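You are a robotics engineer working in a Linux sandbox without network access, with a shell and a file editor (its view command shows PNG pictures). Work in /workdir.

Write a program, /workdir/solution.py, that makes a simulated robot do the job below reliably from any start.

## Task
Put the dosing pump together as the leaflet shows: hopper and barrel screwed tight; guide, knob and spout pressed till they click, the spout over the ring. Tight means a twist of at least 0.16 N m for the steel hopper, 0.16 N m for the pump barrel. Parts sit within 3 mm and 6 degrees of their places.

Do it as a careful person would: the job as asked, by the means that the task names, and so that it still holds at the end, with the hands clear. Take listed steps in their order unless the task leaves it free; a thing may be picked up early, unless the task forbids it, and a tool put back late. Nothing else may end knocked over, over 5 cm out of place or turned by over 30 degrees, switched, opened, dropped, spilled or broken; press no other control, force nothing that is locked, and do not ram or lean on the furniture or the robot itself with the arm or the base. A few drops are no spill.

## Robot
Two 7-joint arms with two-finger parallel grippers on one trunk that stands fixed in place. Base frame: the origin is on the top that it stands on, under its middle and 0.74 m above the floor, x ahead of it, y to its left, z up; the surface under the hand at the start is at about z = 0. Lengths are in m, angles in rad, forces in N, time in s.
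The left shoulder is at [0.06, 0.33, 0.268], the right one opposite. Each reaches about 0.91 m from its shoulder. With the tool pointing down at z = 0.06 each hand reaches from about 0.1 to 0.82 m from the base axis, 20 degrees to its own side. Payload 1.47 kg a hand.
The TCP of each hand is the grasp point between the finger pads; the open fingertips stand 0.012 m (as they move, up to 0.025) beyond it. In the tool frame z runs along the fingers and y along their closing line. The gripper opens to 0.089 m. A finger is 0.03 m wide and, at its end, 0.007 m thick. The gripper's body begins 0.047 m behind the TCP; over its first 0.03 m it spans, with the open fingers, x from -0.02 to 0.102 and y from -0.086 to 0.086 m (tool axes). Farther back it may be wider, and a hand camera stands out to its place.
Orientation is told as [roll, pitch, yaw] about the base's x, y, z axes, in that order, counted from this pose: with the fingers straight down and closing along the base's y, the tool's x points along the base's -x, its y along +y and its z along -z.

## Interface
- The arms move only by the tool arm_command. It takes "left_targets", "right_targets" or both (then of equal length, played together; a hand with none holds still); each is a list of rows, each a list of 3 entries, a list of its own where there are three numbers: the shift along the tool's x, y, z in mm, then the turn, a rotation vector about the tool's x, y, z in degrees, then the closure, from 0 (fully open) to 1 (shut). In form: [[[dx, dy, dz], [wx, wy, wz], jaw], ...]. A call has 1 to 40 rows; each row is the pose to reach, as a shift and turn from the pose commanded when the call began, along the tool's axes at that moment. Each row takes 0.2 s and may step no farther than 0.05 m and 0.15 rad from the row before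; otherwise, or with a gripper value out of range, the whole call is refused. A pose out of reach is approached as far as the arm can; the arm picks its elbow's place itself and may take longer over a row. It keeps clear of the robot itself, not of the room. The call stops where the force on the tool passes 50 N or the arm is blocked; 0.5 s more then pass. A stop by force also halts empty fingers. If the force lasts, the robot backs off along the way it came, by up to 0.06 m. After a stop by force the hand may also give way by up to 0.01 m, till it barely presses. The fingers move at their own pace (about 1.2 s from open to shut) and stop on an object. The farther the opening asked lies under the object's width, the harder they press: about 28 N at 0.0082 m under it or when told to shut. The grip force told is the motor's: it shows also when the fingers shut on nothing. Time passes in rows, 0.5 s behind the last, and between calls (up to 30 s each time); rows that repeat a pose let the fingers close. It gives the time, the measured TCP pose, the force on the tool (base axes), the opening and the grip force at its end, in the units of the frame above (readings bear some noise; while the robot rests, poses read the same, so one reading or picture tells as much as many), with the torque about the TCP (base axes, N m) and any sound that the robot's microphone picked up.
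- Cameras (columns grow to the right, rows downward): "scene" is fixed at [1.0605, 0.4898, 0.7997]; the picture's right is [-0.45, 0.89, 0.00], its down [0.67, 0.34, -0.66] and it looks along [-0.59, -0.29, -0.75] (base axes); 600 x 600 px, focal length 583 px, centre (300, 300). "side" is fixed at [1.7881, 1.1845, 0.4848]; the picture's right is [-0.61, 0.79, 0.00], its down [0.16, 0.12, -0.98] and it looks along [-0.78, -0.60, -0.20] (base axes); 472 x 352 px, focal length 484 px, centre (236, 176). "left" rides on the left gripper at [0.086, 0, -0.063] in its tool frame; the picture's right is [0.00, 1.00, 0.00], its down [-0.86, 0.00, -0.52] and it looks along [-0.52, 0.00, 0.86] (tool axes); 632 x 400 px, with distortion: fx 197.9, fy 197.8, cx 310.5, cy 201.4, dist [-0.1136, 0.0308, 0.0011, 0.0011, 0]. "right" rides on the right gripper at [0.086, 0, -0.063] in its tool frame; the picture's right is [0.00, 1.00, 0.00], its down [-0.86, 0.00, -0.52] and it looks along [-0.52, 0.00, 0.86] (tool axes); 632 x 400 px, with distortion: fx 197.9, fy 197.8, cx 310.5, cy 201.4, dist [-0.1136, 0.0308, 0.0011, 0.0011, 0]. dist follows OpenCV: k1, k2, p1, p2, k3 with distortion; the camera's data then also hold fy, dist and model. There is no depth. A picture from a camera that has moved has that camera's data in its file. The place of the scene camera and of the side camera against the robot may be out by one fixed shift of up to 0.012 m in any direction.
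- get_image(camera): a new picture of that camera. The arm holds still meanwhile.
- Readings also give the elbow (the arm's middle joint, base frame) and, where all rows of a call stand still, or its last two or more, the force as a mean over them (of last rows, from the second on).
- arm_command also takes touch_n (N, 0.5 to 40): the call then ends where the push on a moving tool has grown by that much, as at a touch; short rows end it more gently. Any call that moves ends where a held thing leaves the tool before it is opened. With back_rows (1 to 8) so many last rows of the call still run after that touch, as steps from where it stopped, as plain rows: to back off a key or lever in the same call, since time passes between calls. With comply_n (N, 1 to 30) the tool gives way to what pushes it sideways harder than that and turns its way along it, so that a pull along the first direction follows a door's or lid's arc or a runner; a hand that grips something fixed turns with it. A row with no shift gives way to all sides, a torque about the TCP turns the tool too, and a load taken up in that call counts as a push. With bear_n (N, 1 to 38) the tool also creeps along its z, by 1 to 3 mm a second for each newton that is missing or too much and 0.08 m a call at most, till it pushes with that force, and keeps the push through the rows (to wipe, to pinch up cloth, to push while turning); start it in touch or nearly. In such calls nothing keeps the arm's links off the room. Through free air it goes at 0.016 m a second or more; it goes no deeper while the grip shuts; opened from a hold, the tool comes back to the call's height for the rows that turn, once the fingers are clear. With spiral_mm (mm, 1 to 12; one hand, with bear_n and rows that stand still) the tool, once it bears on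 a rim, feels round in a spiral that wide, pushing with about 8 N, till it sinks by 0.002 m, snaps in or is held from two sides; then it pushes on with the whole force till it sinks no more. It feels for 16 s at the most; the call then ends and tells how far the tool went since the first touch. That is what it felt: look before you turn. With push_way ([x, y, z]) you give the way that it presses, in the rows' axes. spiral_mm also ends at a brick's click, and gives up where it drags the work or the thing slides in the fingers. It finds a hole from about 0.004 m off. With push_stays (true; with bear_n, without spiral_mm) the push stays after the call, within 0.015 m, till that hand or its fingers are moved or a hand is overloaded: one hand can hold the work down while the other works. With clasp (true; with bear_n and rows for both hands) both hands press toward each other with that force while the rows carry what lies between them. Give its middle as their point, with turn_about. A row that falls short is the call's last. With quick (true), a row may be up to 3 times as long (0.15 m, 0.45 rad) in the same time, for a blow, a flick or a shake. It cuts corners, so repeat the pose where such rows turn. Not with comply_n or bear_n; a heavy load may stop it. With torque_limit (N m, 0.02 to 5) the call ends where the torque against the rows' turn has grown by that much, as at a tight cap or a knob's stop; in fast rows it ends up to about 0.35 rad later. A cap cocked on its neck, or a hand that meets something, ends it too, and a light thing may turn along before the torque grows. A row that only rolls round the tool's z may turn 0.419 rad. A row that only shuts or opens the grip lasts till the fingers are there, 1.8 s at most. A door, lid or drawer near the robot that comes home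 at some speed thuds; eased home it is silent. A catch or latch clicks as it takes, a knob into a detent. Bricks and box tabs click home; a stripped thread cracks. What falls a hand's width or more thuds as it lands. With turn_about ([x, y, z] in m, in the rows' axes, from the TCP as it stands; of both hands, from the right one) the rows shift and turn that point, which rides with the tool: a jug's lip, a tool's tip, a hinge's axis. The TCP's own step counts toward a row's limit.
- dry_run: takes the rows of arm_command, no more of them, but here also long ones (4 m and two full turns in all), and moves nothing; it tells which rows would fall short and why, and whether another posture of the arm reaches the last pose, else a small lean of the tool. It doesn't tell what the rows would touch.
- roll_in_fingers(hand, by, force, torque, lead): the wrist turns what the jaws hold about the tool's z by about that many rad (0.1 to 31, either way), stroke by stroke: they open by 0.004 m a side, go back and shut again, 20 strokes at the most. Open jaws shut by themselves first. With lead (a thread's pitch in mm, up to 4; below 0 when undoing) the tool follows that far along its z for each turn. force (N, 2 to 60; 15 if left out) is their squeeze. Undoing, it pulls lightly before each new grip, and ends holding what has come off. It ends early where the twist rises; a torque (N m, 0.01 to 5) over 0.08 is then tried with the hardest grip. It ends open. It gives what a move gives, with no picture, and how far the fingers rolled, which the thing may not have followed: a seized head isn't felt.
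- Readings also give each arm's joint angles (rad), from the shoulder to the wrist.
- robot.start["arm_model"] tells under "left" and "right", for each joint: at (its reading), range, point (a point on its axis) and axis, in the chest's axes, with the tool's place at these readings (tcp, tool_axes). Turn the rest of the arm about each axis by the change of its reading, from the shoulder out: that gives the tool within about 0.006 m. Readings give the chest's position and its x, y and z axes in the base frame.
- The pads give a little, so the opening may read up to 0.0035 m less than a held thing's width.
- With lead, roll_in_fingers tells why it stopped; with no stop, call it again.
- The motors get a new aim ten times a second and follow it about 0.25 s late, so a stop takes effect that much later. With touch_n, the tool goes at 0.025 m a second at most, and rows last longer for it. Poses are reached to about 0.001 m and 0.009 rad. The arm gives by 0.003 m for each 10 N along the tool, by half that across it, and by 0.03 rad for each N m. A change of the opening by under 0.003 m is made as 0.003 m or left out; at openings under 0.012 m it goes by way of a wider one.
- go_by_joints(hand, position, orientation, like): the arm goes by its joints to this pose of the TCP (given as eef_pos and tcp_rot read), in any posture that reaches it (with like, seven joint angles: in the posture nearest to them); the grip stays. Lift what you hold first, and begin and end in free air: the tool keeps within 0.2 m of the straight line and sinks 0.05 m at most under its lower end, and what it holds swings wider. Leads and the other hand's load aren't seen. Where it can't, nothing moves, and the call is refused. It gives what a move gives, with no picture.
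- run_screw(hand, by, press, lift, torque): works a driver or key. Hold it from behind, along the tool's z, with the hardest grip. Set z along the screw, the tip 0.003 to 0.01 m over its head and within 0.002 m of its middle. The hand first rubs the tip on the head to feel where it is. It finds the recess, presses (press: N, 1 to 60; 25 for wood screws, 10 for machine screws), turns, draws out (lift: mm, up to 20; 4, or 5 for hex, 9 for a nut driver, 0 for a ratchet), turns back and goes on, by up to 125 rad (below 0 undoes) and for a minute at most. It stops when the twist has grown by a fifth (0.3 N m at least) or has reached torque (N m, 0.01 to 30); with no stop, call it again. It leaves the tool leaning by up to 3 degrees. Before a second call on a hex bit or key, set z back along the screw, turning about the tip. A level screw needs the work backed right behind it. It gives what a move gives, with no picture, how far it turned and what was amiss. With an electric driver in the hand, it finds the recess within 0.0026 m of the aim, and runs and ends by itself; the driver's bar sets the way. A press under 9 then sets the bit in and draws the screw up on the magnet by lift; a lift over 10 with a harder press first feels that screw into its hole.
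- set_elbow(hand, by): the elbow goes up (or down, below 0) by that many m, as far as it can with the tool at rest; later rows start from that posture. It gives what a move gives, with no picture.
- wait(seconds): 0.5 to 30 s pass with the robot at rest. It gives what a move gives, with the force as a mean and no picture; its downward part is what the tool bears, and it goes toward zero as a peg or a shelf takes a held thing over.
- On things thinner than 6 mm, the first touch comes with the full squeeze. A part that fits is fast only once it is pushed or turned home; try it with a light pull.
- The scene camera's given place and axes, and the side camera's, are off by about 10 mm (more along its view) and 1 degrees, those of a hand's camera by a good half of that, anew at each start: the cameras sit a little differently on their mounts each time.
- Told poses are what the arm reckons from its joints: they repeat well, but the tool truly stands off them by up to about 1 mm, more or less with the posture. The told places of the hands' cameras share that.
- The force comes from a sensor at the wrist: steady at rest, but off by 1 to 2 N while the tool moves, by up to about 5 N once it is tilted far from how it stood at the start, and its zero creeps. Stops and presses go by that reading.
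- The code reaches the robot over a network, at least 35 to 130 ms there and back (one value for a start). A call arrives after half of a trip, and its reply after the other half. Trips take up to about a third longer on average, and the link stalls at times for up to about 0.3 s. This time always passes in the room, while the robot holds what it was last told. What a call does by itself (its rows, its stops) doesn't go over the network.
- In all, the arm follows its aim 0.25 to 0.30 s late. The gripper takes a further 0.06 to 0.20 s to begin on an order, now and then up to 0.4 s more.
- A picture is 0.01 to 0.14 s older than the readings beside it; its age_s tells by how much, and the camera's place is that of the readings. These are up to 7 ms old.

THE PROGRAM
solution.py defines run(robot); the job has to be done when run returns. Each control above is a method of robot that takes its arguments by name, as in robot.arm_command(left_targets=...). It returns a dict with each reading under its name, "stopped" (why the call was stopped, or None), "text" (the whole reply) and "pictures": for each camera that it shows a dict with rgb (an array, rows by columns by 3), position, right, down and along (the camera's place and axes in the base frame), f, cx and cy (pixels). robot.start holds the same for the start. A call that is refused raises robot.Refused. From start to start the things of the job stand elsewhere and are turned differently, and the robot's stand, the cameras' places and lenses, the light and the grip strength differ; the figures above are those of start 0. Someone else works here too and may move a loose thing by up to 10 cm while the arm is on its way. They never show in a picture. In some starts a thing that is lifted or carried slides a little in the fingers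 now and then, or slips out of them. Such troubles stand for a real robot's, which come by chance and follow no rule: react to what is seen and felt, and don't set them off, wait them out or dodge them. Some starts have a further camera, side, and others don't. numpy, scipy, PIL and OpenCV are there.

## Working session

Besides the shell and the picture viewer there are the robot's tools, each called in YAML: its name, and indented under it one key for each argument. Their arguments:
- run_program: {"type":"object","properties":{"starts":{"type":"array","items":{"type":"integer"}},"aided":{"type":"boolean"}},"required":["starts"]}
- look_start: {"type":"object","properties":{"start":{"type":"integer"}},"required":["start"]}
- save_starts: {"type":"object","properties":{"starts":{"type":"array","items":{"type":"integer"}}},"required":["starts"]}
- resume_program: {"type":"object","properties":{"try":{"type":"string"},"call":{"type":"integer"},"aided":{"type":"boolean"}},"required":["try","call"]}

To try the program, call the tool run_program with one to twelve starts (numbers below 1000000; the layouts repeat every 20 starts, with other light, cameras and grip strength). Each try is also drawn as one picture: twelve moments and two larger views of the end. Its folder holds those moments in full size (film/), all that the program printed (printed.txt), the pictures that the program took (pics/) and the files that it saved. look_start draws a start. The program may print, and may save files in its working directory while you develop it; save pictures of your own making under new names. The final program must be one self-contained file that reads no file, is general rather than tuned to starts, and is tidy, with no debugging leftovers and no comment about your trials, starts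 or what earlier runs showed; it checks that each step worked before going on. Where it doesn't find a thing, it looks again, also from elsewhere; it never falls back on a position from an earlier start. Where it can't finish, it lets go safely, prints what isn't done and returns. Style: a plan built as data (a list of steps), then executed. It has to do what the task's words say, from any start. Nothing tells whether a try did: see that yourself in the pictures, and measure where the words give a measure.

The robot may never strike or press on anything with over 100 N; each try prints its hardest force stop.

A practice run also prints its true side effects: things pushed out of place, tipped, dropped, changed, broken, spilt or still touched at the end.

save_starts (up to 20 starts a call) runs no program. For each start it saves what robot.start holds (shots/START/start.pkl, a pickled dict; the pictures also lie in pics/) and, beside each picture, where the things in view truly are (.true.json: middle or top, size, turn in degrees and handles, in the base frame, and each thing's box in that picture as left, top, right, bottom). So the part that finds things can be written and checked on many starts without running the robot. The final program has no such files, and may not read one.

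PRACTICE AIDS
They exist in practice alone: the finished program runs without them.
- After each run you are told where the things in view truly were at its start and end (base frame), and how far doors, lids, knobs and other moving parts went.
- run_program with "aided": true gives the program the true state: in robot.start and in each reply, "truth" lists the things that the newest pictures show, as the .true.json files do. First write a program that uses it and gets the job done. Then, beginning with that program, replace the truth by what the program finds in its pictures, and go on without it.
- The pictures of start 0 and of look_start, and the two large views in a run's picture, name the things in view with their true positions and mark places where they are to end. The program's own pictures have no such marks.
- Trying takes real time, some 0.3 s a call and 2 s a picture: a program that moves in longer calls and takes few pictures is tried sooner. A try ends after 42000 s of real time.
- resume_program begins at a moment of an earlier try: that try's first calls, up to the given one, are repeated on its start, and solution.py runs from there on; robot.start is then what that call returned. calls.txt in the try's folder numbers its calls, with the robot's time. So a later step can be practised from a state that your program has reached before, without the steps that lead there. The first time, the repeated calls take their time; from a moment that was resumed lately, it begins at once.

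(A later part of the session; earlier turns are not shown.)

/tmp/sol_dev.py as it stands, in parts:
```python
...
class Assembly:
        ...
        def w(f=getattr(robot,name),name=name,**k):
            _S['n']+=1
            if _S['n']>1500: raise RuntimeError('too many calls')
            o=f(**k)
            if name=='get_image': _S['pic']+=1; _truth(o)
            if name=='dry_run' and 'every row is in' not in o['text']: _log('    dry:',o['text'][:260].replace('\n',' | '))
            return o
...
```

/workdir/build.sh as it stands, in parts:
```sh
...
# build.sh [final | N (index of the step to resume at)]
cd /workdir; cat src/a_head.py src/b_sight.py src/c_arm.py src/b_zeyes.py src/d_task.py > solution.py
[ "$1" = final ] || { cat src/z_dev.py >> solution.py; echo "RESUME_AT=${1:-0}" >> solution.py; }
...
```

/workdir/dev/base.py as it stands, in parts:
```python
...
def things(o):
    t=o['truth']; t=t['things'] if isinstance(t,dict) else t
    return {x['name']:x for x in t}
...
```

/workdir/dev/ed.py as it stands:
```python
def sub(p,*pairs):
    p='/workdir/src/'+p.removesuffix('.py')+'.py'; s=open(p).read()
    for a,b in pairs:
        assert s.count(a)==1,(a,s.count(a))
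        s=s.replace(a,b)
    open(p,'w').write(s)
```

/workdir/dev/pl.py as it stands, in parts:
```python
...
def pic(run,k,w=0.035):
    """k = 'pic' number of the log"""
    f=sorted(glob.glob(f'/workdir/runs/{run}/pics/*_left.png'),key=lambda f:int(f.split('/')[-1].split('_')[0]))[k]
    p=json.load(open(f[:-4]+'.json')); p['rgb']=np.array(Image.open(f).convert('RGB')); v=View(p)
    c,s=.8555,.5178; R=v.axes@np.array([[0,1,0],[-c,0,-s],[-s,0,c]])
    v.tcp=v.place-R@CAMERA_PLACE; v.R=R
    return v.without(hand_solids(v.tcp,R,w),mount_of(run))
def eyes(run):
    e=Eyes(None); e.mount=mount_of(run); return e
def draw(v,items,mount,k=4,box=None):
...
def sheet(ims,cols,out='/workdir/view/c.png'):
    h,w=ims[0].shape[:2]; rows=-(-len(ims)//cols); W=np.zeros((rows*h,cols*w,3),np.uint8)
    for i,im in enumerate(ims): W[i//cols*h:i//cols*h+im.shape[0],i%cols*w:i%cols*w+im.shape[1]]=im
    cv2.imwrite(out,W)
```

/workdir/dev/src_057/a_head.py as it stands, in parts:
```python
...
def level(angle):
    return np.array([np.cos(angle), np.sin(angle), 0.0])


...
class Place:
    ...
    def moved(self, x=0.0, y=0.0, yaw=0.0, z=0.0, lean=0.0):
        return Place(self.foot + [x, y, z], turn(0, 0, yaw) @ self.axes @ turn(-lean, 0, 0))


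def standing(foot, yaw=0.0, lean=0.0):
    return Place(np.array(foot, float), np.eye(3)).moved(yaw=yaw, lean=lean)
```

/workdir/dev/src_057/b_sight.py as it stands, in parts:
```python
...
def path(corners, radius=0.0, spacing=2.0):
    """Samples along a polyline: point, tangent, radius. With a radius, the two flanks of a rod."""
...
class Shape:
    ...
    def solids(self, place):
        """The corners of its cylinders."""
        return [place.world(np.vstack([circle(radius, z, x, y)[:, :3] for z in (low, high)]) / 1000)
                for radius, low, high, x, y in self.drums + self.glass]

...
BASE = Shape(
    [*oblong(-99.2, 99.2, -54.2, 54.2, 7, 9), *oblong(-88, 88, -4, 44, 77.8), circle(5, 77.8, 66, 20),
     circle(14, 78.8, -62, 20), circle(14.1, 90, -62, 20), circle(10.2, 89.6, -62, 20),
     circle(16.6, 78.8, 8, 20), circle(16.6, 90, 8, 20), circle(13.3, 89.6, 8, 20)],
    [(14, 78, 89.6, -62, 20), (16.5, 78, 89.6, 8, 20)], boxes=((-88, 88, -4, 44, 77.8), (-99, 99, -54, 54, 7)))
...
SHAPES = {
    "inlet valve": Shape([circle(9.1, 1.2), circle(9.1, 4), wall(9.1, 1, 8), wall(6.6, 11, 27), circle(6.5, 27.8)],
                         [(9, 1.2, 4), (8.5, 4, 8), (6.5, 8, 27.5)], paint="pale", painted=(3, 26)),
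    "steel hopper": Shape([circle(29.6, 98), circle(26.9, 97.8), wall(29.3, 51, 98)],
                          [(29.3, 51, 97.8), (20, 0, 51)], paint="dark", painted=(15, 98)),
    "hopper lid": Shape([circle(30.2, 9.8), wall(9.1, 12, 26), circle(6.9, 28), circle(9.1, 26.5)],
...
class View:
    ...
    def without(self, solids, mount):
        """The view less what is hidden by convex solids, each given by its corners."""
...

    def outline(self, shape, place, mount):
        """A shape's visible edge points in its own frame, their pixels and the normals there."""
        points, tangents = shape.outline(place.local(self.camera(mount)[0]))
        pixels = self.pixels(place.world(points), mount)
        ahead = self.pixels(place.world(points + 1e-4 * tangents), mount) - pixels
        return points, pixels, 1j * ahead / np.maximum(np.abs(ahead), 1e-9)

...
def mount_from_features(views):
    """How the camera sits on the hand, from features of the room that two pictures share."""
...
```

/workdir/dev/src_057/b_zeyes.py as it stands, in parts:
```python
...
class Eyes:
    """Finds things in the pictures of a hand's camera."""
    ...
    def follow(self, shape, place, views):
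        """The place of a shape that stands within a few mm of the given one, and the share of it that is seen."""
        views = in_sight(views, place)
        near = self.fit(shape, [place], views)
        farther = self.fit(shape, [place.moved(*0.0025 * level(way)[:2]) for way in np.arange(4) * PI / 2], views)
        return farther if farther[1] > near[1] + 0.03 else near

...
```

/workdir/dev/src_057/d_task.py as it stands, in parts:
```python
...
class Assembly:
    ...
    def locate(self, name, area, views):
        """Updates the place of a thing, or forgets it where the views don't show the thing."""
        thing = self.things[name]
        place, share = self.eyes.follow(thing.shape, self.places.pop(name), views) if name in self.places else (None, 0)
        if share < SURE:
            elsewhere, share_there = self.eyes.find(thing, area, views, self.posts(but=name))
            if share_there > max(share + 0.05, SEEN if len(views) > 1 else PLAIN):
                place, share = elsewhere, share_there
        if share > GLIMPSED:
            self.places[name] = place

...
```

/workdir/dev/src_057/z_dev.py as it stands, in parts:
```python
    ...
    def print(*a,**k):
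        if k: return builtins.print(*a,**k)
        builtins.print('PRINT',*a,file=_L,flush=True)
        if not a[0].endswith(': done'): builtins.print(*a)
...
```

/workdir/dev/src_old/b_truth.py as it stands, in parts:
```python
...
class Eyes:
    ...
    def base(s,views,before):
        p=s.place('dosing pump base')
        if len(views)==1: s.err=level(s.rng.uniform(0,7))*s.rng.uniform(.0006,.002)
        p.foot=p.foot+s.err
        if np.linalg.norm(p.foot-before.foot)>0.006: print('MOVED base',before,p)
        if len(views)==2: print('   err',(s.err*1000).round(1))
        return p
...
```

run_program:
  starts: [84,85,86,87,88,90,91,92,93,94]

```text
start 84: the program ran to its end; ended at 673 s after 379 calls; force stops 0; side effects: none; picture: runs/058_start84/film.png
truly, at the start (base frame, m): dosing pump base middle [0.516, 0.222, 0.045], turned 114.0 degrees; inlet valve middle [0.736, 0.317, 0.018], turned 175.0 degrees; pump piston middle [0.325, 0.17, 0.056], turned 180.0 degrees; hopper lid middle [0.815, 0.295, 0.018], turned 175.0 degrees; steel hopper middle [0.801, 0.191, 0.053], turned 175.0 degrees; pump barrel middle [0.245, 0.17, 0.042], turned 180.0 degrees; rod guide middle [0.327, 0.235, 0.012], turned 180.0 degrees; piston knob middle [0.327, 0.302, 0.016], turned 180.0 degrees; filling spout middle [0.25, 0.298, 0.052], turned 180.0 degrees; dosing pump leaflet middle [0.45, -0.075, 0.133], turned -172.0 degrees; washed pump tray middle [0.285, 0.23, 0.02], turned 180.0 degrees
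truly, at the end (base frame, m): dosing pump base middle [0.516, 0.222, 0.045], turned 114.0 degrees; inlet valve middle [0.524, 0.157, 0.092], turned 150.0 degrees; pump piston middle [0.495, 0.221, 0.13], turned -33.0 degrees; hopper lid middle [0.523, 0.158, 0.183], turned 157.0 degrees; steel hopper middle [0.523, 0.157, 0.127], turned 172.0 degrees; pump barrel middle [0.494, 0.221, 0.116], turned -15.0 degrees; rod guide middle [0.494, 0.221, 0.152], turned -11.0 degrees; piston knob middle [0.495, 0.221, 0.186], turned -76.0 degrees; filling spout middle [0.491, 0.283, 0.091], turned 115.0 degrees; washed pump tray middle [0.285, 0.23, 0.02], turned 180.0 degrees; dosing pump leaflet middle [0.45, -0.075, 0.133], turned -172.0 degrees
inlet valve: done
steel hopper: done
hopper lid: done
pump barrel: done
pump piston: done
rod guide: done
piston knob: done
filling spout: done

start 85: the program ran to its end; ended at 711 s after 382 calls; force stops 0; side effects: none; picture: runs/058_start85/film.png
truly, at the start (base frame, m): dosing pump base middle [0.503, 0.235, 0.045], turned -111.0 degrees; inlet valve middle [0.738, 0.29, 0.018], turned -179.0 degrees; pump piston middle [0.329, 0.157, 0.056], turned -177.0 degrees; hopper lid middle [0.818, 0.277, 0.018], turned -179.0 degrees; steel hopper middle [0.815, 0.172, 0.053], turned -179.0 degrees; pump barrel middle [0.249, 0.153, 0.042], turned -177.0 degrees; rod guide middle [0.328, 0.222, 0.012], turned -177.0 degrees; piston knob middle [0.325, 0.289, 0.016], turned -177.0 degrees; filling spout middle [0.248, 0.281, 0.052], turned -177.0 degrees; dosing pump leaflet middle [0.473, -0.084, 0.133], turned 178.0 degrees; washed pump tray middle [0.286, 0.215, 0.02], turned -177.0 degrees
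truly, at the end (base frame, m): dosing pump base middle [0.503, 0.235, 0.045], turned -111.0 degrees; inlet valve middle [0.544, 0.285, 0.092], turned -179.0 degrees; pump piston middle [0.52, 0.22, 0.13], turned 104.0 degrees; hopper lid middle [0.544, 0.285, 0.183], turned -180.0 degrees; steel hopper middle [0.544, 0.286, 0.127], turned -163.0 degrees; pump barrel middle [0.519, 0.22, 0.116], turned 125.0 degrees; rod guide middle [0.519, 0.22, 0.152], turned 116.0 degrees; piston knob middle [0.52, 0.22, 0.186], turned 96.0 degrees; filling spout middle [0.477, 0.174, 0.091], turned -111.0 degrees; washed pump tray middle [0.286, 0.215, 0.02], turned -177.0 degrees; dosing pump leaflet middle [0.473, -0.084, 0.133], turned 178.0 degrees; washed hopper tray middle [0.784, 0.226, 0.006], turned -179.0 degrees
inlet valve: done
steel hopper: done
hopper lid: done
pump barrel: done
pump piston: done
rod guide: done
piston knob: done
filling spout: done

start 86: the program ran to its end; ended at 710 s after 394 calls; force stops 0; side effects: none; picture: runs/058_start86/film.png
truly, at the start (base frame, m): dosing pump base middle [0.561, 0.224, 0.045], turned -102.0 degrees; inlet valve middle [0.694, 0.313, 0.018], turned -179.0 degrees; pump piston middle [0.334, 0.162, 0.056], turned -172.0 degrees; hopper lid middle [0.774, 0.3, 0.018], turned -179.0 degrees; steel hopper middle [0.771, 0.195, 0.053], turned -179.0 degrees; pump barrel middle [0.254, 0.151, 0.042], turned -172.0 degrees; rod guide middle [0.326, 0.227, 0.012], turned -172.0 degrees; piston knob middle [0.317, 0.293, 0.016], turned -172.0 degrees; filling spout middle [0.241, 0.278, 0.052], turned -172.0 degrees; dosing pump leaflet middle [0.464, -0.112, 0.133], turned -176.0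 degrees; washed pump tray middle [0.286, 0.216, 0.02], turned -172.0 degrees
truly, at the end (base frame, m): dosing pump base middle [0.562, 0.224, 0.045], turned -102.0 degrees; inlet valve middle [0.595, 0.28, 0.092], turned 179.0 degrees; pump piston middle [0.58, 0.212, 0.13], turned 118.0 degrees; hopper lid middle [0.594, 0.28, 0.183], turned 178.0 degrees; steel hopper middle [0.594, 0.281, 0.127], turned -165.0 degrees; pump barrel middle [0.58, 0.212, 0.116], turned 132.0 degrees; rod guide middle [0.58, 0.212, 0.152], turned 130.0 degrees; piston knob middle [0.58, 0.212, 0.186], turned 92.0 degrees; filling spout middle [0.545, 0.16, 0.091], turned -102.0 degrees; dosing pump leaflet middle [0.464, -0.112, 0.133], turned -176.0 degrees; washed pump tray middle [0.285, 0.216, 0.02], turned -172.0 degrees; washed hopper tray middle [0.74, 0.249, 0.006], turned -179.0 degrees
inlet valve: done
steel hopper: done
hopper lid: done
pump barrel: done
pump piston: done
rod guide: done
piston knob: done
filling spout: done

start 87: the program ran to its end; ended at 830 s after 464 calls; force stops 0; side effects: none; picture: runs/058_start87/film.png
truly, at the start (base frame, m): dosing pump base middle [0.561, 0.207, 0.045], turned 116.0 degrees; inlet valve middle [0.744, 0.318, 0.018], turned 174.0 degrees; pump piston middle [0.332, 0.168, 0.056], turned 179.0 degrees; hopper lid middle [0.823, 0.295, 0.018], turned 174.0 degrees; steel hopper middle [0.807, 0.191, 0.053], turned 174.0 degrees; pump barrel middle [0.252, 0.169, 0.042], turned 179.0 degrees; rod guide middle [0.335, 0.233, 0.012], turned 179.0 degrees; piston knob middle [0.335, 0.3, 0.016], turned 179.0 degrees; filling spout middle [0.258, 0.297, 0.052], turned 179.0 degrees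; dosing pump leaflet middle [0.4, -0.063, 0.133], turned 173.0 degrees; washed pump tray middle [0.293, 0.228, 0.02], turned 179.0 degrees
truly, at the end (base frame, m): dosing pump base middle [0.561, 0.207, 0.045], turned 116.0 degrees; inlet valve middle [0.57, 0.142, 0.092], turned 149.0 degrees; pump piston middle [0.54, 0.205, 0.13], turned -27.0 degrees; hopper lid middle [0.57, 0.142, 0.183], turned 156.0 degrees; steel hopper middle [0.57, 0.142, 0.127], turned -176.0 degrees; pump barrel middle [0.539, 0.205, 0.116], turned -12.0 degrees; rod guide middle [0.539, 0.205, 0.152], turned -12.0 degrees; piston knob middle [0.54, 0.205, 0.186], turned -52.0 degrees; filling spout middle [0.534, 0.268, 0.091], turned 117.0 degrees; washed pump tray middle [0.293, 0.228, 0.02], turned 179.0 degrees; dosing pump leaflet middle [0.4, -0.063, 0.133], turned 173.0 degrees; washed hopper tray middle [0.783, 0.249, 0.006], turned 174.0 degrees
inlet valve: done
steel hopper: the pump base is not where it was
steel hopper: the pump base is not where it was
steel hopper: the pump base is not where it was
steel hopper: done
hopper lid: done
pump barrel: done
pump piston: done
rod guide: done
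piston knob: done
filling spout: done

start 88: the program ran to its end; ended at 759 s after 415 calls; force stops 0; side effects: none; picture: runs/058_start88/film.png
truly, at the start (base frame, m): dosing pump base middle [0.449, 0.204, 0.045], turned 4.0 degrees; inlet valve middle [0.622, 0.295, 0.018], turned -165.0 degrees; pump piston middle [0.275, 0.17, 0.056], turned 180.0 degrees; hopper lid middle [0.704, 0.301, 0.018], turned -165.0 degrees; steel hopper middle [0.725, 0.198, 0.053], turned -165.0 degrees; pump barrel middle [0.195, 0.17, 0.042], turned 180.0 degrees; rod guide middle [0.277, 0.235, 0.012], turned 180.0 degrees; piston knob middle [0.277, 0.302, 0.016], turned 180.0 degrees; filling spout middle [0.2, 0.298, 0.052], turned -180.0 degrees; dosing pump leaflet middle [0.564, -0.095, 0.133], turned 175.0 degrees; washed pump tray middle [0.235, 0.23, 0.02], turned 180.0 degrees
truly, at the end (base frame, m): dosing pump base middle [0.448, 0.204, 0.045], turned 4.0 degrees; inlet valve middle [0.385, 0.22, 0.092], turned 178.0 degrees; pump piston middle [0.455, 0.225, 0.13], turned -139.0 degrees; hopper lid middle [0.386, 0.22, 0.183], turned 178.0 degrees; steel hopper middle [0.385, 0.22, 0.127], turned -164.0 degrees; pump barrel middle [0.455, 0.225, 0.116], turned -1.0 degrees; rod guide middle [0.455, 0.225, 0.152], turned 104.0 degrees; piston knob middle [0.455, 0.225, 0.186], turned -43.0 degrees; filling spout middle [0.514, 0.207, 0.091], turned 3.0 degrees; washed hopper tray middle [0.682, 0.244, 0.006], turned -165.0 degrees; washed pump tray middle [0.235, 0.23, 0.02], turned -180.0 degrees; dosing pump leaflet middle [0.564, -0.095, 0.133], turned 175.0 degrees
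inlet valve: done
steel hopper: done
hopper lid: done
pump barrel: done
pump piston: done
rod guide: done
piston knob: done
filling spout: done

start 90: the program ran to its end; ended at 731 s after 435 calls; force stops 0; side effects: none; picture: runs/058_start90/film.png
truly, at the start (base frame, m): dosing pump base middle [0.515, 0.254, 0.045], turned 64.0 degrees; inlet valve middle [0.745, 0.34, 0.018], turned 177.0 degrees; pump piston middle [0.332, 0.156, 0.056], turned -176.0 degrees; hopper lid middle [0.824, 0.32, 0.018], turned 177.0 degrees; steel hopper middle [0.812, 0.215, 0.053], turned 177.0 degrees; pump barrel middle [0.252, 0.15, 0.042], turned -176.0 degrees; rod guide middle [0.329, 0.221, 0.012], turned -176.0 degrees; piston knob middle [0.324, 0.288, 0.016], turned -176.0 degrees; filling spout middle [0.248, 0.279, 0.052], turned -176.0 degrees; dosing pump leaflet middle [0.555, -0.049, 0.133], turned -177.0 degrees; washed pump tray middle [0.288, 0.213, 0.02], turned -176.0 degrees
truly, at the end (base frame, m): dosing pump base middle [0.516, 0.254, 0.045], turned 64.0 degrees; inlet valve middle [0.472, 0.207, 0.092], turned 158.0 degrees; pump piston middle [0.501, 0.271, 0.13], turned -79.0 degrees; hopper lid middle [0.471, 0.208, 0.183], turned 160.0 degrees; steel hopper middle [0.471, 0.207, 0.127], turned 179.0 degrees; pump barrel middle [0.501, 0.27, 0.116], turned -59.0 degrees; rod guide middle [0.501, 0.27, 0.152], turned -67.0 degrees; piston knob middle [0.501, 0.271, 0.186], turned -103.0 degrees; filling spout middle [0.547, 0.311, 0.091], turned 61.0 degrees; washed pump tray middle [0.287, 0.213, 0.02], turned -176.0 degrees; washed hopper tray middle [0.786, 0.272, 0.006], turned 177.0 degrees; dosing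 pump leaflet middle [0.555, -0.049, 0.133], turned -177.0 degrees
inlet valve: done
steel hopper: done
hopper lid: done
pump barrel: done
pump piston: done
rod guide: done
piston knob: done
filling spout: done

start 91: the program ran to its end; ended at 695 s after 404 calls; force stops 0; side effects: none; picture: runs/058_start91/film.png
truly, at the start (base frame, m): dosing pump base middle [0.549, 0.169, 0.045], turned -69.0 degrees; inlet valve middle [0.718, 0.289, 0.018], turned -176.0 degrees; pump piston middle [0.33, 0.164, 0.056], turned -175.0 degrees; hopper lid middle [0.799, 0.279, 0.018], turned -176.0 degrees; steel hopper middle [0.8, 0.174, 0.053], turned -176.0 degrees; pump barrel middle [0.25, 0.157, 0.042], turned -175.0 degrees; rod guide middle [0.326, 0.229, 0.012], turned -175.0 degrees; piston knob middle [0.32, 0.296, 0.016], turned -175.0 degrees; filling spout middle [0.244, 0.286, 0.052], turned -175.0 degrees; dosing pump leaflet middle [0.583, -0.084, 0.133], turned 176.0 degrees
truly, at the end (base frame, m): dosing pump base middle [0.549, 0.169, 0.045], turned -69.0 degrees; inlet valve middle [0.545, 0.234, 0.092], turned 35.0 degrees; pump piston middle [0.571, 0.169, 0.13], turned 150.0 degrees; hopper lid middle [0.545, 0.235, 0.183], turned 179.0 degrees; steel hopper middle [0.545, 0.234, 0.127], turned -167.0 degrees; pump barrel middle [0.57, 0.169, 0.116], turned 165.0 degrees; rod guide middle [0.57, 0.169, 0.152], turned 159.0 degrees; piston knob middle [0.571, 0.169, 0.186], turned 124.0 degrees; filling spout middle [0.57, 0.107, 0.091], turned -70.0 degrees; dosing pump leaflet middle [0.583, -0.084, 0.133], turned 176.0 degrees; washed hopper tray middle [0.767, 0.227, 0.006], turned -176.0 degrees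; washed pump tray middle [0.284, 0.221, 0.02], turned -175.0 degrees
inlet valve: done
steel hopper: done
hopper lid: done
pump barrel: done
pump piston: done
rod guide: done
piston knob: done
filling spout: done

start 92: the program ran to its end; ended at 717 s after 407 calls; force stops 0; side effects: none; picture: runs/058_start92/film.png
truly, at the start (base frame, m): dosing pump base middle [0.492, 0.211, 0.045], turned -53.0 degrees; inlet valve middle [0.724, 0.326, 0.018], turned 180.0 degrees; pump piston middle [0.325, 0.17, 0.056], turned 180.0 degrees; hopper lid middle [0.804, 0.31, 0.018], turned 180.0 degrees; steel hopper middle [0.798, 0.205, 0.053], turned 180.0 degrees; pump barrel middle [0.245, 0.17, 0.042], turned 180.0 degrees; rod guide middle [0.327, 0.235, 0.012], turned 180.0 degrees; piston knob middle [0.327, 0.302, 0.016], turned 180.0 degrees; filling spout middle [0.25, 0.298, 0.052], turned 180.0 degrees; dosing pump leaflet middle [0.591, -0.095, 0.133], turned -169.0 degrees; washed pump tray middle [0.285, 0.23, 0.02], turned 180.0 degrees
truly, at the end (base frame, m): dosing pump base middle [0.492, 0.211, 0.045], turned -53.0 degrees; inlet valve middle [0.471, 0.272, 0.092], turned -176.0 degrees; pump piston middle [0.513, 0.216, 0.13], turned 158.0 degrees; hopper lid middle [0.471, 0.272, 0.183], turned 176.0 degrees; steel hopper middle [0.471, 0.272, 0.127], turned -164.0 degrees; pump barrel middle [0.513, 0.216, 0.116], turned 177.0 degrees; rod guide middle [0.513, 0.216, 0.152], turned -179.0 degrees; piston knob middle [0.513, 0.216, 0.186], turned 110.0 degrees; filling spout middle [0.529, 0.156, 0.091], turned -54.0 degrees; dosing pump leaflet middle [0.591, -0.095, 0.133], turned -169.0 degrees;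 washed pump tray middle [0.285, 0.23, 0.02], turned 180.0 degrees; washed hopper tray middle [0.768, 0.26, 0.006], turned 180.0 degrees
inlet valve: done
steel hopper: done
hopper lid: done
pump barrel: done
pump piston: done
rod guide: done
piston knob: done
filling spout: done

start 93: the program ran to its end; ended at 689 s after 378 calls; force stops 0; side effects: none; picture: runs/058_start93/film.png
truly, at the start (base frame, m): dosing pump base middle [0.526, 0.22, 0.045], turned -22.0 degrees; inlet valve middle [0.756, 0.319, 0.018], turned 179.0 degrees; pump piston middle [0.342, 0.169, 0.056], turned -177.0 degrees; hopper lid middle [0.835, 0.302, 0.018], turned 179.0 degrees; steel hopper middle [0.828, 0.197, 0.053], turned 179.0 degrees; pump barrel middle [0.262, 0.165, 0.042], turned -177.0 degrees; rod guide middle [0.34, 0.234, 0.012], turned -177.0 degrees; piston knob middle [0.337, 0.301, 0.016], turned -177.0 degrees; filling spout middle [0.26, 0.293, 0.052], turned -177.0 degrees; washed pump tray middle [0.299, 0.227, 0.02], turned -177.0 degrees; dosing pump leaflet middle [0.643, -0.037, 0.133], turned 168.0 degrees
truly, at the end (base frame, m): dosing pump base middle [0.526, 0.221, 0.045], turned -22.0 degrees; inlet valve middle [0.477, 0.263, 0.092], turned 170.0 degrees; pump piston middle [0.542, 0.236, 0.13], turned -169.0 degrees; hopper lid middle [0.477, 0.263, 0.183], turned 172.0 degrees; steel hopper middle [0.476, 0.263, 0.127], turned 179.0 degrees; pump barrel middle [0.541, 0.236, 0.116], turned -150.0 degrees; rod guide middle [0.541, 0.236, 0.152], turned -157.0 degrees; piston knob middle [0.542, 0.236, 0.186], turned 144.0 degrees; filling spout middle [0.586, 0.194, 0.091], turned -24.0 degrees;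 dosing pump leaflet middle [0.643, -0.037, 0.133], turned 168.0 degrees; washed hopper tray middle [0.799, 0.253, 0.006], turned 179.0 degrees; washed pump tray middle [0.299, 0.227, 0.02], turned -177.0 degrees
inlet valve: done
steel hopper: done
hopper lid: done
pump barrel: done
pump piston: done
rod guide: done
piston knob: done
filling spout: done

start 94: the program ran to its end; ended at 653 s after 382 calls; force stops 0; side effects: none; picture: runs/058_start94/film.png
truly, at the start (base frame, m): dosing pump base middle [0.517, 0.195, 0.045], turned -59.0 degrees; inlet valve middle [0.7, 0.322, 0.018], turned -173.0 degrees; pump piston middle [0.329, 0.164, 0.056], turned -175.0 degrees; hopper lid middle [0.781, 0.316, 0.018], turned -173.0 degrees; steel hopper middle [0.789, 0.211, 0.053], turned -173.0 degrees; pump barrel middle [0.25, 0.158, 0.042], turned -175.0 degrees; rod guide middle [0.326, 0.229, 0.012], turned -175.0 degrees; piston knob middle [0.321, 0.296, 0.016], turned -175.0 degrees; filling spout middle [0.244, 0.286, 0.052], turned -175.0 degrees; dosing pump leaflet middle [0.456, -0.073, 0.133], turned -178.0 degrees; washed pump tray middle [0.285, 0.221, 0.02], turned -175.0 degrees
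truly, at the end (base frame, m): dosing pump base middle [0.518, 0.195, 0.045], turned -60.0 degrees; inlet valve middle [0.503, 0.258, 0.092], turned -179.0 degrees; pump piston middle [0.539, 0.198, 0.13], turned 156.0 degrees; hopper lid middle [0.504, 0.258, 0.183], turned 179.0 degrees; steel hopper middle [0.504, 0.259, 0.127], turned -166.0 degrees; pump barrel middle [0.539, 0.198, 0.116], turned 174.0 degrees; rod guide middle [0.539, 0.198, 0.152], turned 168.0 degrees; piston knob middle [0.539, 0.198, 0.186], turned 151.0 degrees; filling spout middle [0.548, 0.137, 0.091], turned -61.0 degrees; dosing pump leaflet middle [0.456, -0.073, 0.133], turned -178.0 degrees; washed pump tray middle [0.285, 0.22, 0.02], turned -175.0 degrees; washed hopper tray middle [0.753, 0.263, 0.006], turned -173.0 degrees
inlet valve: done
steel hopper: done
hopper lid: done
pump barrel: done
pump piston: done
rod guide: done
piston knob: done
filling spout: done
```

```bash
cd /workdir; cat > /tmp/chk.py <<'E'
import numpy as np
# base(x,y,yaw), valve, piston, lid, hopper, barrel, guide, knob, spout(x,y,z,yaw)
D={84:[(516,222,114),(524,157,92),(495,221,130),(523,158,183),(523,157,127),(494,221,116),(494,221,152),(495,221,186),(491,283,91,115)],
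85:[(503,235,-111),(544,285,92),(520,220,130),(544,285,183),(544,286,127),(519,220,116),(519,220,152),(520,220,186),(477,174,91,-111)],
86:[(562,224,-102),(595,280,92),(580,212,130),(594,280,183),(594,281,127),(580,212,116),(580,212,152),(580,212,186),(545,160,91,-102)],
87:[(561,207,116),(570,142,92),(540,205,130),(570,142,183),(570,142,127),(539,205,116),(539,205,152),(540,205,186),(534,268,91,117)],
88:[(448,204,4),(385,220,92),(455,225,130),(386,220,183),(385,220,127),(455,225,116),(455,225,152),(455,225,186),(514,207,91,3)],
90:[(516,254,64),(472,207,92),(501,271,130),(471,208,183),(471,207,127),(501,270,116),(501,270,152),(501,271,186),(547,311,91,61)],
91:[(549,169,-69),(545,234,92),(571,169,130),(545,235,183),(545,234,127),(570,169,116),(570,169,152),(571,169,186),(570,107,91,-70)],
92:[(492,211,-53),(471,272,92),(513,216,130),(471,272,183),(471,272,127),(513,216,116),(513,216,152),(513,216,186),(529,156,91,-54)],
93:[(526,221,-22),(477,263,92),(542,236,130),(477,263,183),(476,263,127),(541,236,116),(541,236,152),(542,236,186),(586,194,91,-24)],
94:[(518,195,-60),(503,258,92),(539,198,130),(504,258,183),(504,259,127),(539,198,116),(539,198,152),(539,198,186),(548,137,91,-61)]}
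W=[(-62,20,92),(8,20,130),(-62,20,183),(-62,20,127),(8,20,116),(8,20,152),(8,20,186),(66,-3,91)]
for n,(b,*P) in D.items():
    a=np.radians(b[2]); R=np.array([[np.cos(a),-np.sin(a)],[np.sin(a),np.cos(a)]])
    print(n,[round(float(np.linalg.norm(np.r_[R.T@(np.array(p[:2])-b[:2])-w[:2],p[2]-w[2]])),1) for p,w in zip(P,W)],'spout turn',P[-1][3]-b[2])
E
python /tmp/chk.py; ls runs/058_start87/pics | wc -l; grep -c . runs/058_start87/calls.txt; grep -n get_image runs/058_start87/calls.txt | sed -n 14,60p | tr '\n' ';'
```

```text
84 [1.1, 0.6, 0.8, 0.2, 0.5, 0.5, 0.6, 1.0] spout turn 1
85 [0.7, 1.2, 0.7, 0.3, 0.4, 0.4, 1.2, 0.6] spout turn 0
86 [0.7, 0.1, 0.7, 0.7, 0.1, 0.1, 0.1, 0.3] spout turn 0
87 [0.5, 0.6, 0.5, 0.5, 0.7, 0.7, 0.6, 0.8] spout turn 1
88 [0.4, 0.6, 1.3, 0.4, 0.6, 0.6, 0.6, 1.4] spout turn -1
90 [1.2, 1.2, 1.0, 0.2, 0.5, 0.5, 1.2, 1.2] spout turn -3
91 [0.5, 0.6, 1.1, 0.5, 0.6, 0.6, 0.6, 0.7] spout turn -1
92 [0.6, 0.7, 0.6, 0.6, 0.7, 0.7, 0.7, 0.6] spout turn -1
93 [1.0, 1.2, 1.0, 0.2, 0.6, 0.6, 1.2, 0.5] spout turn -2
94 [1.5, 0.3, 0.8, 0.4, 0.3, 0.3, 0.3, 0.8] spout turn -1
186
464
44:44 97.1 s get_image;48:48 102.4 s get_image;50:50 103.7 s get_image;59:59 118.7 s get_image;62:62 125.2 s get_image;64:64 127.9 s get_image;66:66 129.9 s get_image;68:68 132.0 s get_image;70:70 134.6 s get_image;72:72 137.7 s get_image;74:74 140.4 s get_image;76:76 143.4 s get_image;78:78 146.4 s get_image;81:81 160.2 s get_image;85:85 168.0 s get_image;87:87 171.5 s get_image;89:89 173.1 s get_image;91:91 175.2 s get_image;93:93 178.0 s get_image;95:95 181.2 s get_image;97:97 183.8 s get_image;99:99 186.9 s get_image;101:101 189.9 s get_image;104:104 202.4 s get_image;107:107 208.8 s get_image;109:109 212.2 s get_image;111:111 214.9 s get_image;113:113 217.0 s get_image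;115:115 219.6 s get_image;117:117 223.4 s get_image;119:119 226.2 s get_image;121:121 229.1 s get_image;123:123 232.1 s get_image;126:126 245.8 s get_image;128:128 249.4 s get_image;133:133 258.8 s get_image;141:141 268.5 s get_image;185:185 363.8 s get_image;189:189 368.6 s get_image;191:191 370.2 s get_image;198:198 382.9 s get_image;200:200 386.5 s get_image;205:205 395.3 s get_image;209:209 402.4 s get_image;211:211 403.7 s get_image;220:220 420.3 s get_image;222:222 425.0 s get_image;
```

View /workdir/runs/058_start87/film.png

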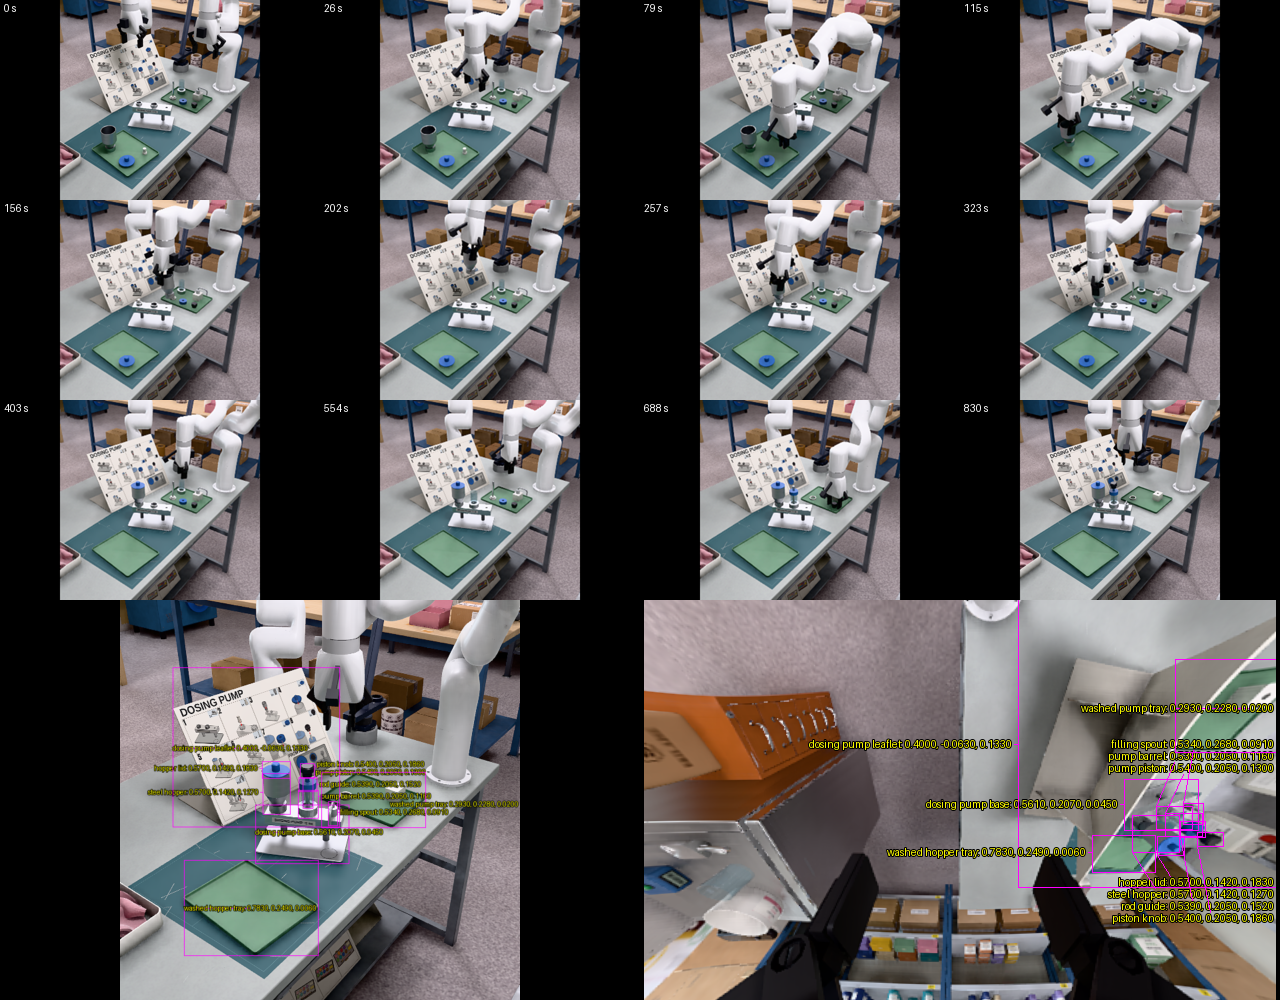

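```bash
cd /workdir; ls runs/058_start87/pics | grep png | sed -n 14,22p; cat > /tmp/v.py <<'E'
import sys; sys.path.insert(0,'/workdir/dev')
import pl; from pl import *
run='058_start87'; m=np.zeros(6); pl.mount_of=lambda r:m
base=standing([.561,.207,0],np.radians(116))
ims=[]
for k in range(14,52):
    v=pic(run,k,.059); print(k,(v.tcp*1000).round(),'dist %.4f'%np.linalg.norm(v.place-base.foot))
    if k in (17,27,38,48): ims.append(draw(v,[(BASE,base)],m,k=2,box=450))
sheet(ims,2)
E
python /tmp/v.py
```

```text
029_left.png
031_left.png
043_left.png
046_left.png
055_left.png
060_left.png
062_left.png
073_left.png
077_left.png
14 [571. 144. 165.] dist 0.2628
15 [741. 205. 154.] dist 0.3416
16 [814. 192. 133.] dist 0.3864
17 [514. 163. 315.] dist 0.4027
18 [400. 298. 271.] dist 0.4067
19 [300. 218. 220.] dist 0.3767
20 [440. 219. 220.] dist 0.3118
21 [660. 269. 216.] dist 0.3481
22 [660. 220. 216.] dist 0.3363
23 [540. 219. 216.] dist 0.3005
24 [520. 199. 216.] dist 0.2878
25 [550. 219. 216.] dist 0.2886
26 [500. 239. 216.] dist 0.2902
27 [514. 163. 315.] dist 0.4030
28 [399. 299. 271.] dist 0.4284
29 [301. 219. 220.] dist 0.3544
30 [441. 219. 219.] dist 0.3105
31 [660. 270. 216.] dist 0.3482
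32 [661. 219. 216.] dist 0.3252
33 [540. 219. 215.] dist 0.2973
34 [520. 199. 215.] dist 0.2974
35 [550. 219. 216.] dist 0.2882
36 [500. 240. 216.] dist 0.3028
37 [514. 163. 315.] dist 0.4028
38 [399. 299. 271.] dist 0.4065
39 [300. 219. 221.] dist 0.3768
40 [440. 219. 221.] dist 0.3120
41 [659. 270. 215.] dist 0.3475
42 [659. 219. 216.] dist 0.3362
43 [540. 219. 216.] dist 0.3000
44 [520. 199. 215.] dist 0.2876
45 [550. 219. 217.] dist 0.2891
46 [500. 238. 216.] dist 0.2914
47 [514. 163. 315.] dist 0.4037
48 [577. 141. 209.] dist 0.3147
49 [577. 142. 180.] dist 0.2873
50 [577. 142. 226.] dist 0.3300
51 [572. 143. 215.] dist 0.3124
```

View /workdir/view/c.png

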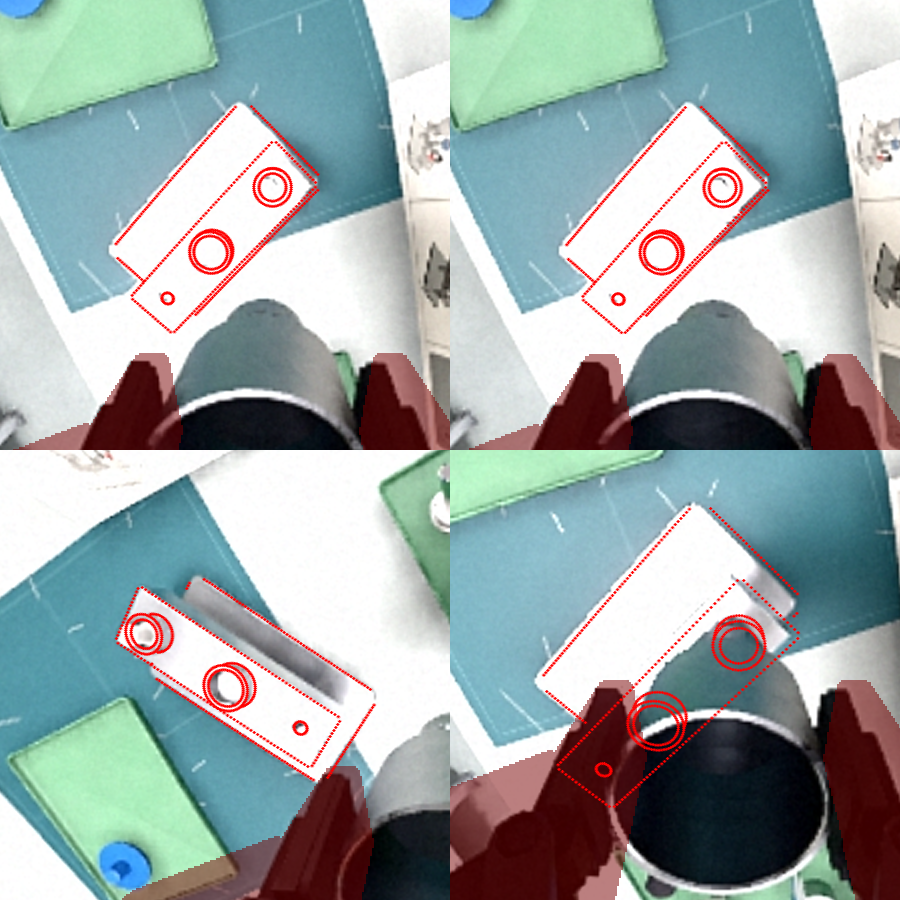

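```bash
cd /workdir; cat > /tmp/s.py <<'E'
import glob,numpy as np,cv2
R={}
for d in sorted(glob.glob('/workdir/runs/0*_start*')):
    fs=sorted(glob.glob(d+'/pics/*_left.png'))
    if len(fs)<12: continue
    n=int(d.split('start')[1])
    if n in R: continue
    ims=[cv2.imread(f) for f in fs[2:10]]
    R[n]=(np.mean([(im.min(axis=2)>=248).mean() for im in ims]),np.mean([im.mean() for im in ims]))
print(len(R)); print(' '.join('%d:%.2f/%.0f'%(n,*v) for n,v in sorted(R.items(),key=lambda x:-x[1][0])))
E
python /tmp/s.py
cat > /tmp/v.py <<'E'
import sys; sys.path.insert(0,'/workdir/dev')
import pl; from pl import *
run='058_start87'; m=np.zeros(6); pl.mount_of=lambda r:m
V=[pic(run,k,.089) for k in range(1,10)]
m=mount_from_features(V); print(m*1000); pl.mount_of=lambda r:m
e=Eyes(None); e.mount=m
base=standing([.561,.207,0],np.radians(116))
def unburnt(v):
    w=copy(v); w.clear=v.clear*(1-cv2.erode((v.rgb.min(axis=2)>245).astype(np.uint8),np.ones((5,5),np.uint8))); return w
sh=BASE
for k in [*range(1,10),12,13,14,17,27,37,47,48,49,50]:
    v=pic(run,k,.059 if k>14 else .013 if k>11 else .089)
    if k in(17,27,37,47,48):
        v=v.without(SHAPES['steel hopper'].solids(standing(v.tcp+[-.006,.002,-.092])),m)
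    a=e.follow(sh,base,[v]); b=e.follow(sh,base,[unburnt(v)])
    wrong=[e.follow(sh,base.moved(*.05*level(w)[:2],yaw=y),[unburnt(v)])[1] for w,y in zip(range(6),(0,.2,-.3,0,.1,0))]
    print(k,(a[0].foot*1000).round(1),'%.2f'%a[1],'|',(b[0].foot*1000).round(1),'%.2f'%b[1],'| wrong max %.2f'%max(wrong))
E
python /tmp/v.py
```

```text
67
87:0.30/185 76:0.04/156 24:0.03/148 93:0.02/136 8:0.02/137 45:0.02/124 39:0.01/138 75:0.01/131 33:0.01/141 40:0.01/140 85:0.01/134 81:0.01/119 62:0.01/133 0:0.01/144 51:0.01/142 94:0.01/137 78:0.01/128 54:0.01/137 21:0.01/130 72:0.00/133 65:0.00/130 2:0.00/126 15:0.00/124 38:0.00/113 41:0.00/127 92:0.00/131 60:0.00/138 67:0.00/128 88:0.00/128 46:0.00/120 86:0.00/123 84:0.00/129 7:0.00/137 77:0.00/123 66:0.00/129 48:0.00/111 74:0.00/134 28:0.00/123 73:0.00/123 68:0.00/125 79:0.00/120 83:0.00/126 32:0.00/119 37:0.00/124 36:0.00/126 6:0.00/129 30:0.00/122 63:0.00/111 43:0.00/128 44:0.00/127 20:0.00/126 25:0.00/117 5:0.00/122 80:0.00/117 14:0.00/123 13:0.00/115 3:0.00/120 31:0.00/107 42:0.00/105 17:0.00/115 61:0.00/107 64:0.00/114 70:0.00/123 71:0.00/110 82:0.00/104 90:0.00/119 91:0.00/119
[ 4.  -0.1 -2.6 -0.7  0.  -9.6]
1 [561. 207.   0.] 0.00 | [561. 207.   0.] 0.00 | wrong max 0.18
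2 [559.3 207.8   0. ] 0.70 | [559.3 207.8   0. ] 0.70 | wrong max 0.59
3 [560.5 209.3   0. ] 0.31 | [560.5 209.3   0. ] 0.54 | wrong max 0.19
4 [562.5 208.5   0. ] 0.67 | [562.5 208.5   0. ] 0.71 | wrong max 0.32
5 [561.9 208.4   0. ] 0.62 | [561.9 208.4   0. ] 0.66 | wrong max 0.17
6 [561.5 208.6   0. ] 0.53 | [561.5 208.6   0. ] 0.57 | wrong max 0.17
7 [561.  208.9   0. ] 0.42 | [561.  208.9   0. ] 0.57 | wrong max 0.20
8 [561.3 208.6   0. ] 0.59 | [561.3 208.6   0. ] 0.69 | wrong max 0.21
9 [560.4 208.9   0. ] 0.67 | [560.4 208.9   0. ] 0.69 | wrong max 0.17
12 [561.2 208.8   0. ] 0.30 | [561.2 208.8   0. ] 0.60 | wrong max 0.24
13 [560.9 208.1   0. ] 0.62 | [560.9 208.1   0. ] 0.64 | wrong max 0.34
14 [561.  208.2   0. ] 0.60 | [561.  208.2   0. ] 0.66 | wrong max 0.31
17 [562.1 208.8   0. ] 0.22 | [562.1 208.8   0. ] 0.55 | wrong max 0.29
27 [562.4 209.1   0. ] 0.22 | [562.4 209.1   0. ] 0.51 | wrong max 0.29
37 [562.3 208.8   0. ] 0.22 | [562.3 208.8   0. ] 0.53 | wrong max 0.33
47 [562.5 208.9   0. ] 0.24 | [562.5 208.9   0. ] 0.51 | wrong max 0.30
48 [561.6 208.7   0. ] 0.59 | [561.6 208.7   0. ] 0.62 | wrong max 0.48
49 [561.5 208.4   0. ] 0.39 | [561.5 208.4   0. ] 0.39 | wrong max 0.24
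50 [561.7 208.5   0. ] 0.31 | [561.7 208.5   0. ] 0.33 | wrong max 0.29
```

```bash
cd /workdir; python - <<'E'
import sys; sys.path.insert(0,'dev')
from ed import sub
sub('b_sight.py',
("""    def outline(self, shape, place, mount):
        \"\"\"A shape's visible""","""    def without_glare(self):
        \"\"\"The view less its burnt-out patches, in which a white thing shows no edges.\"\"\"
        view = copy(self)
        view.clear = self.clear * (1 - cv2.erode(np.uint8(self.rgb.min(axis=2) > 245), np.ones((5, 5), np.uint8)))
        return view

    def outline(self, shape, place, mount):
        \"\"\"A shape's visible"""))
sub('d_task.py',
("""        thing = self.things[name]
        place, share = self.eyes.follow(thing.shape, self.places.pop(name), views) if name in self.places else (None, 0)
""","""        thing, place, share = self.things[name], self.places.pop(name, None), 0.0
        if place:
            place, share = self.eyes.follow(thing.shape, place, [view.without_glare() for view in views])
"""))
E
./build.sh
```

```text
(no output)
```

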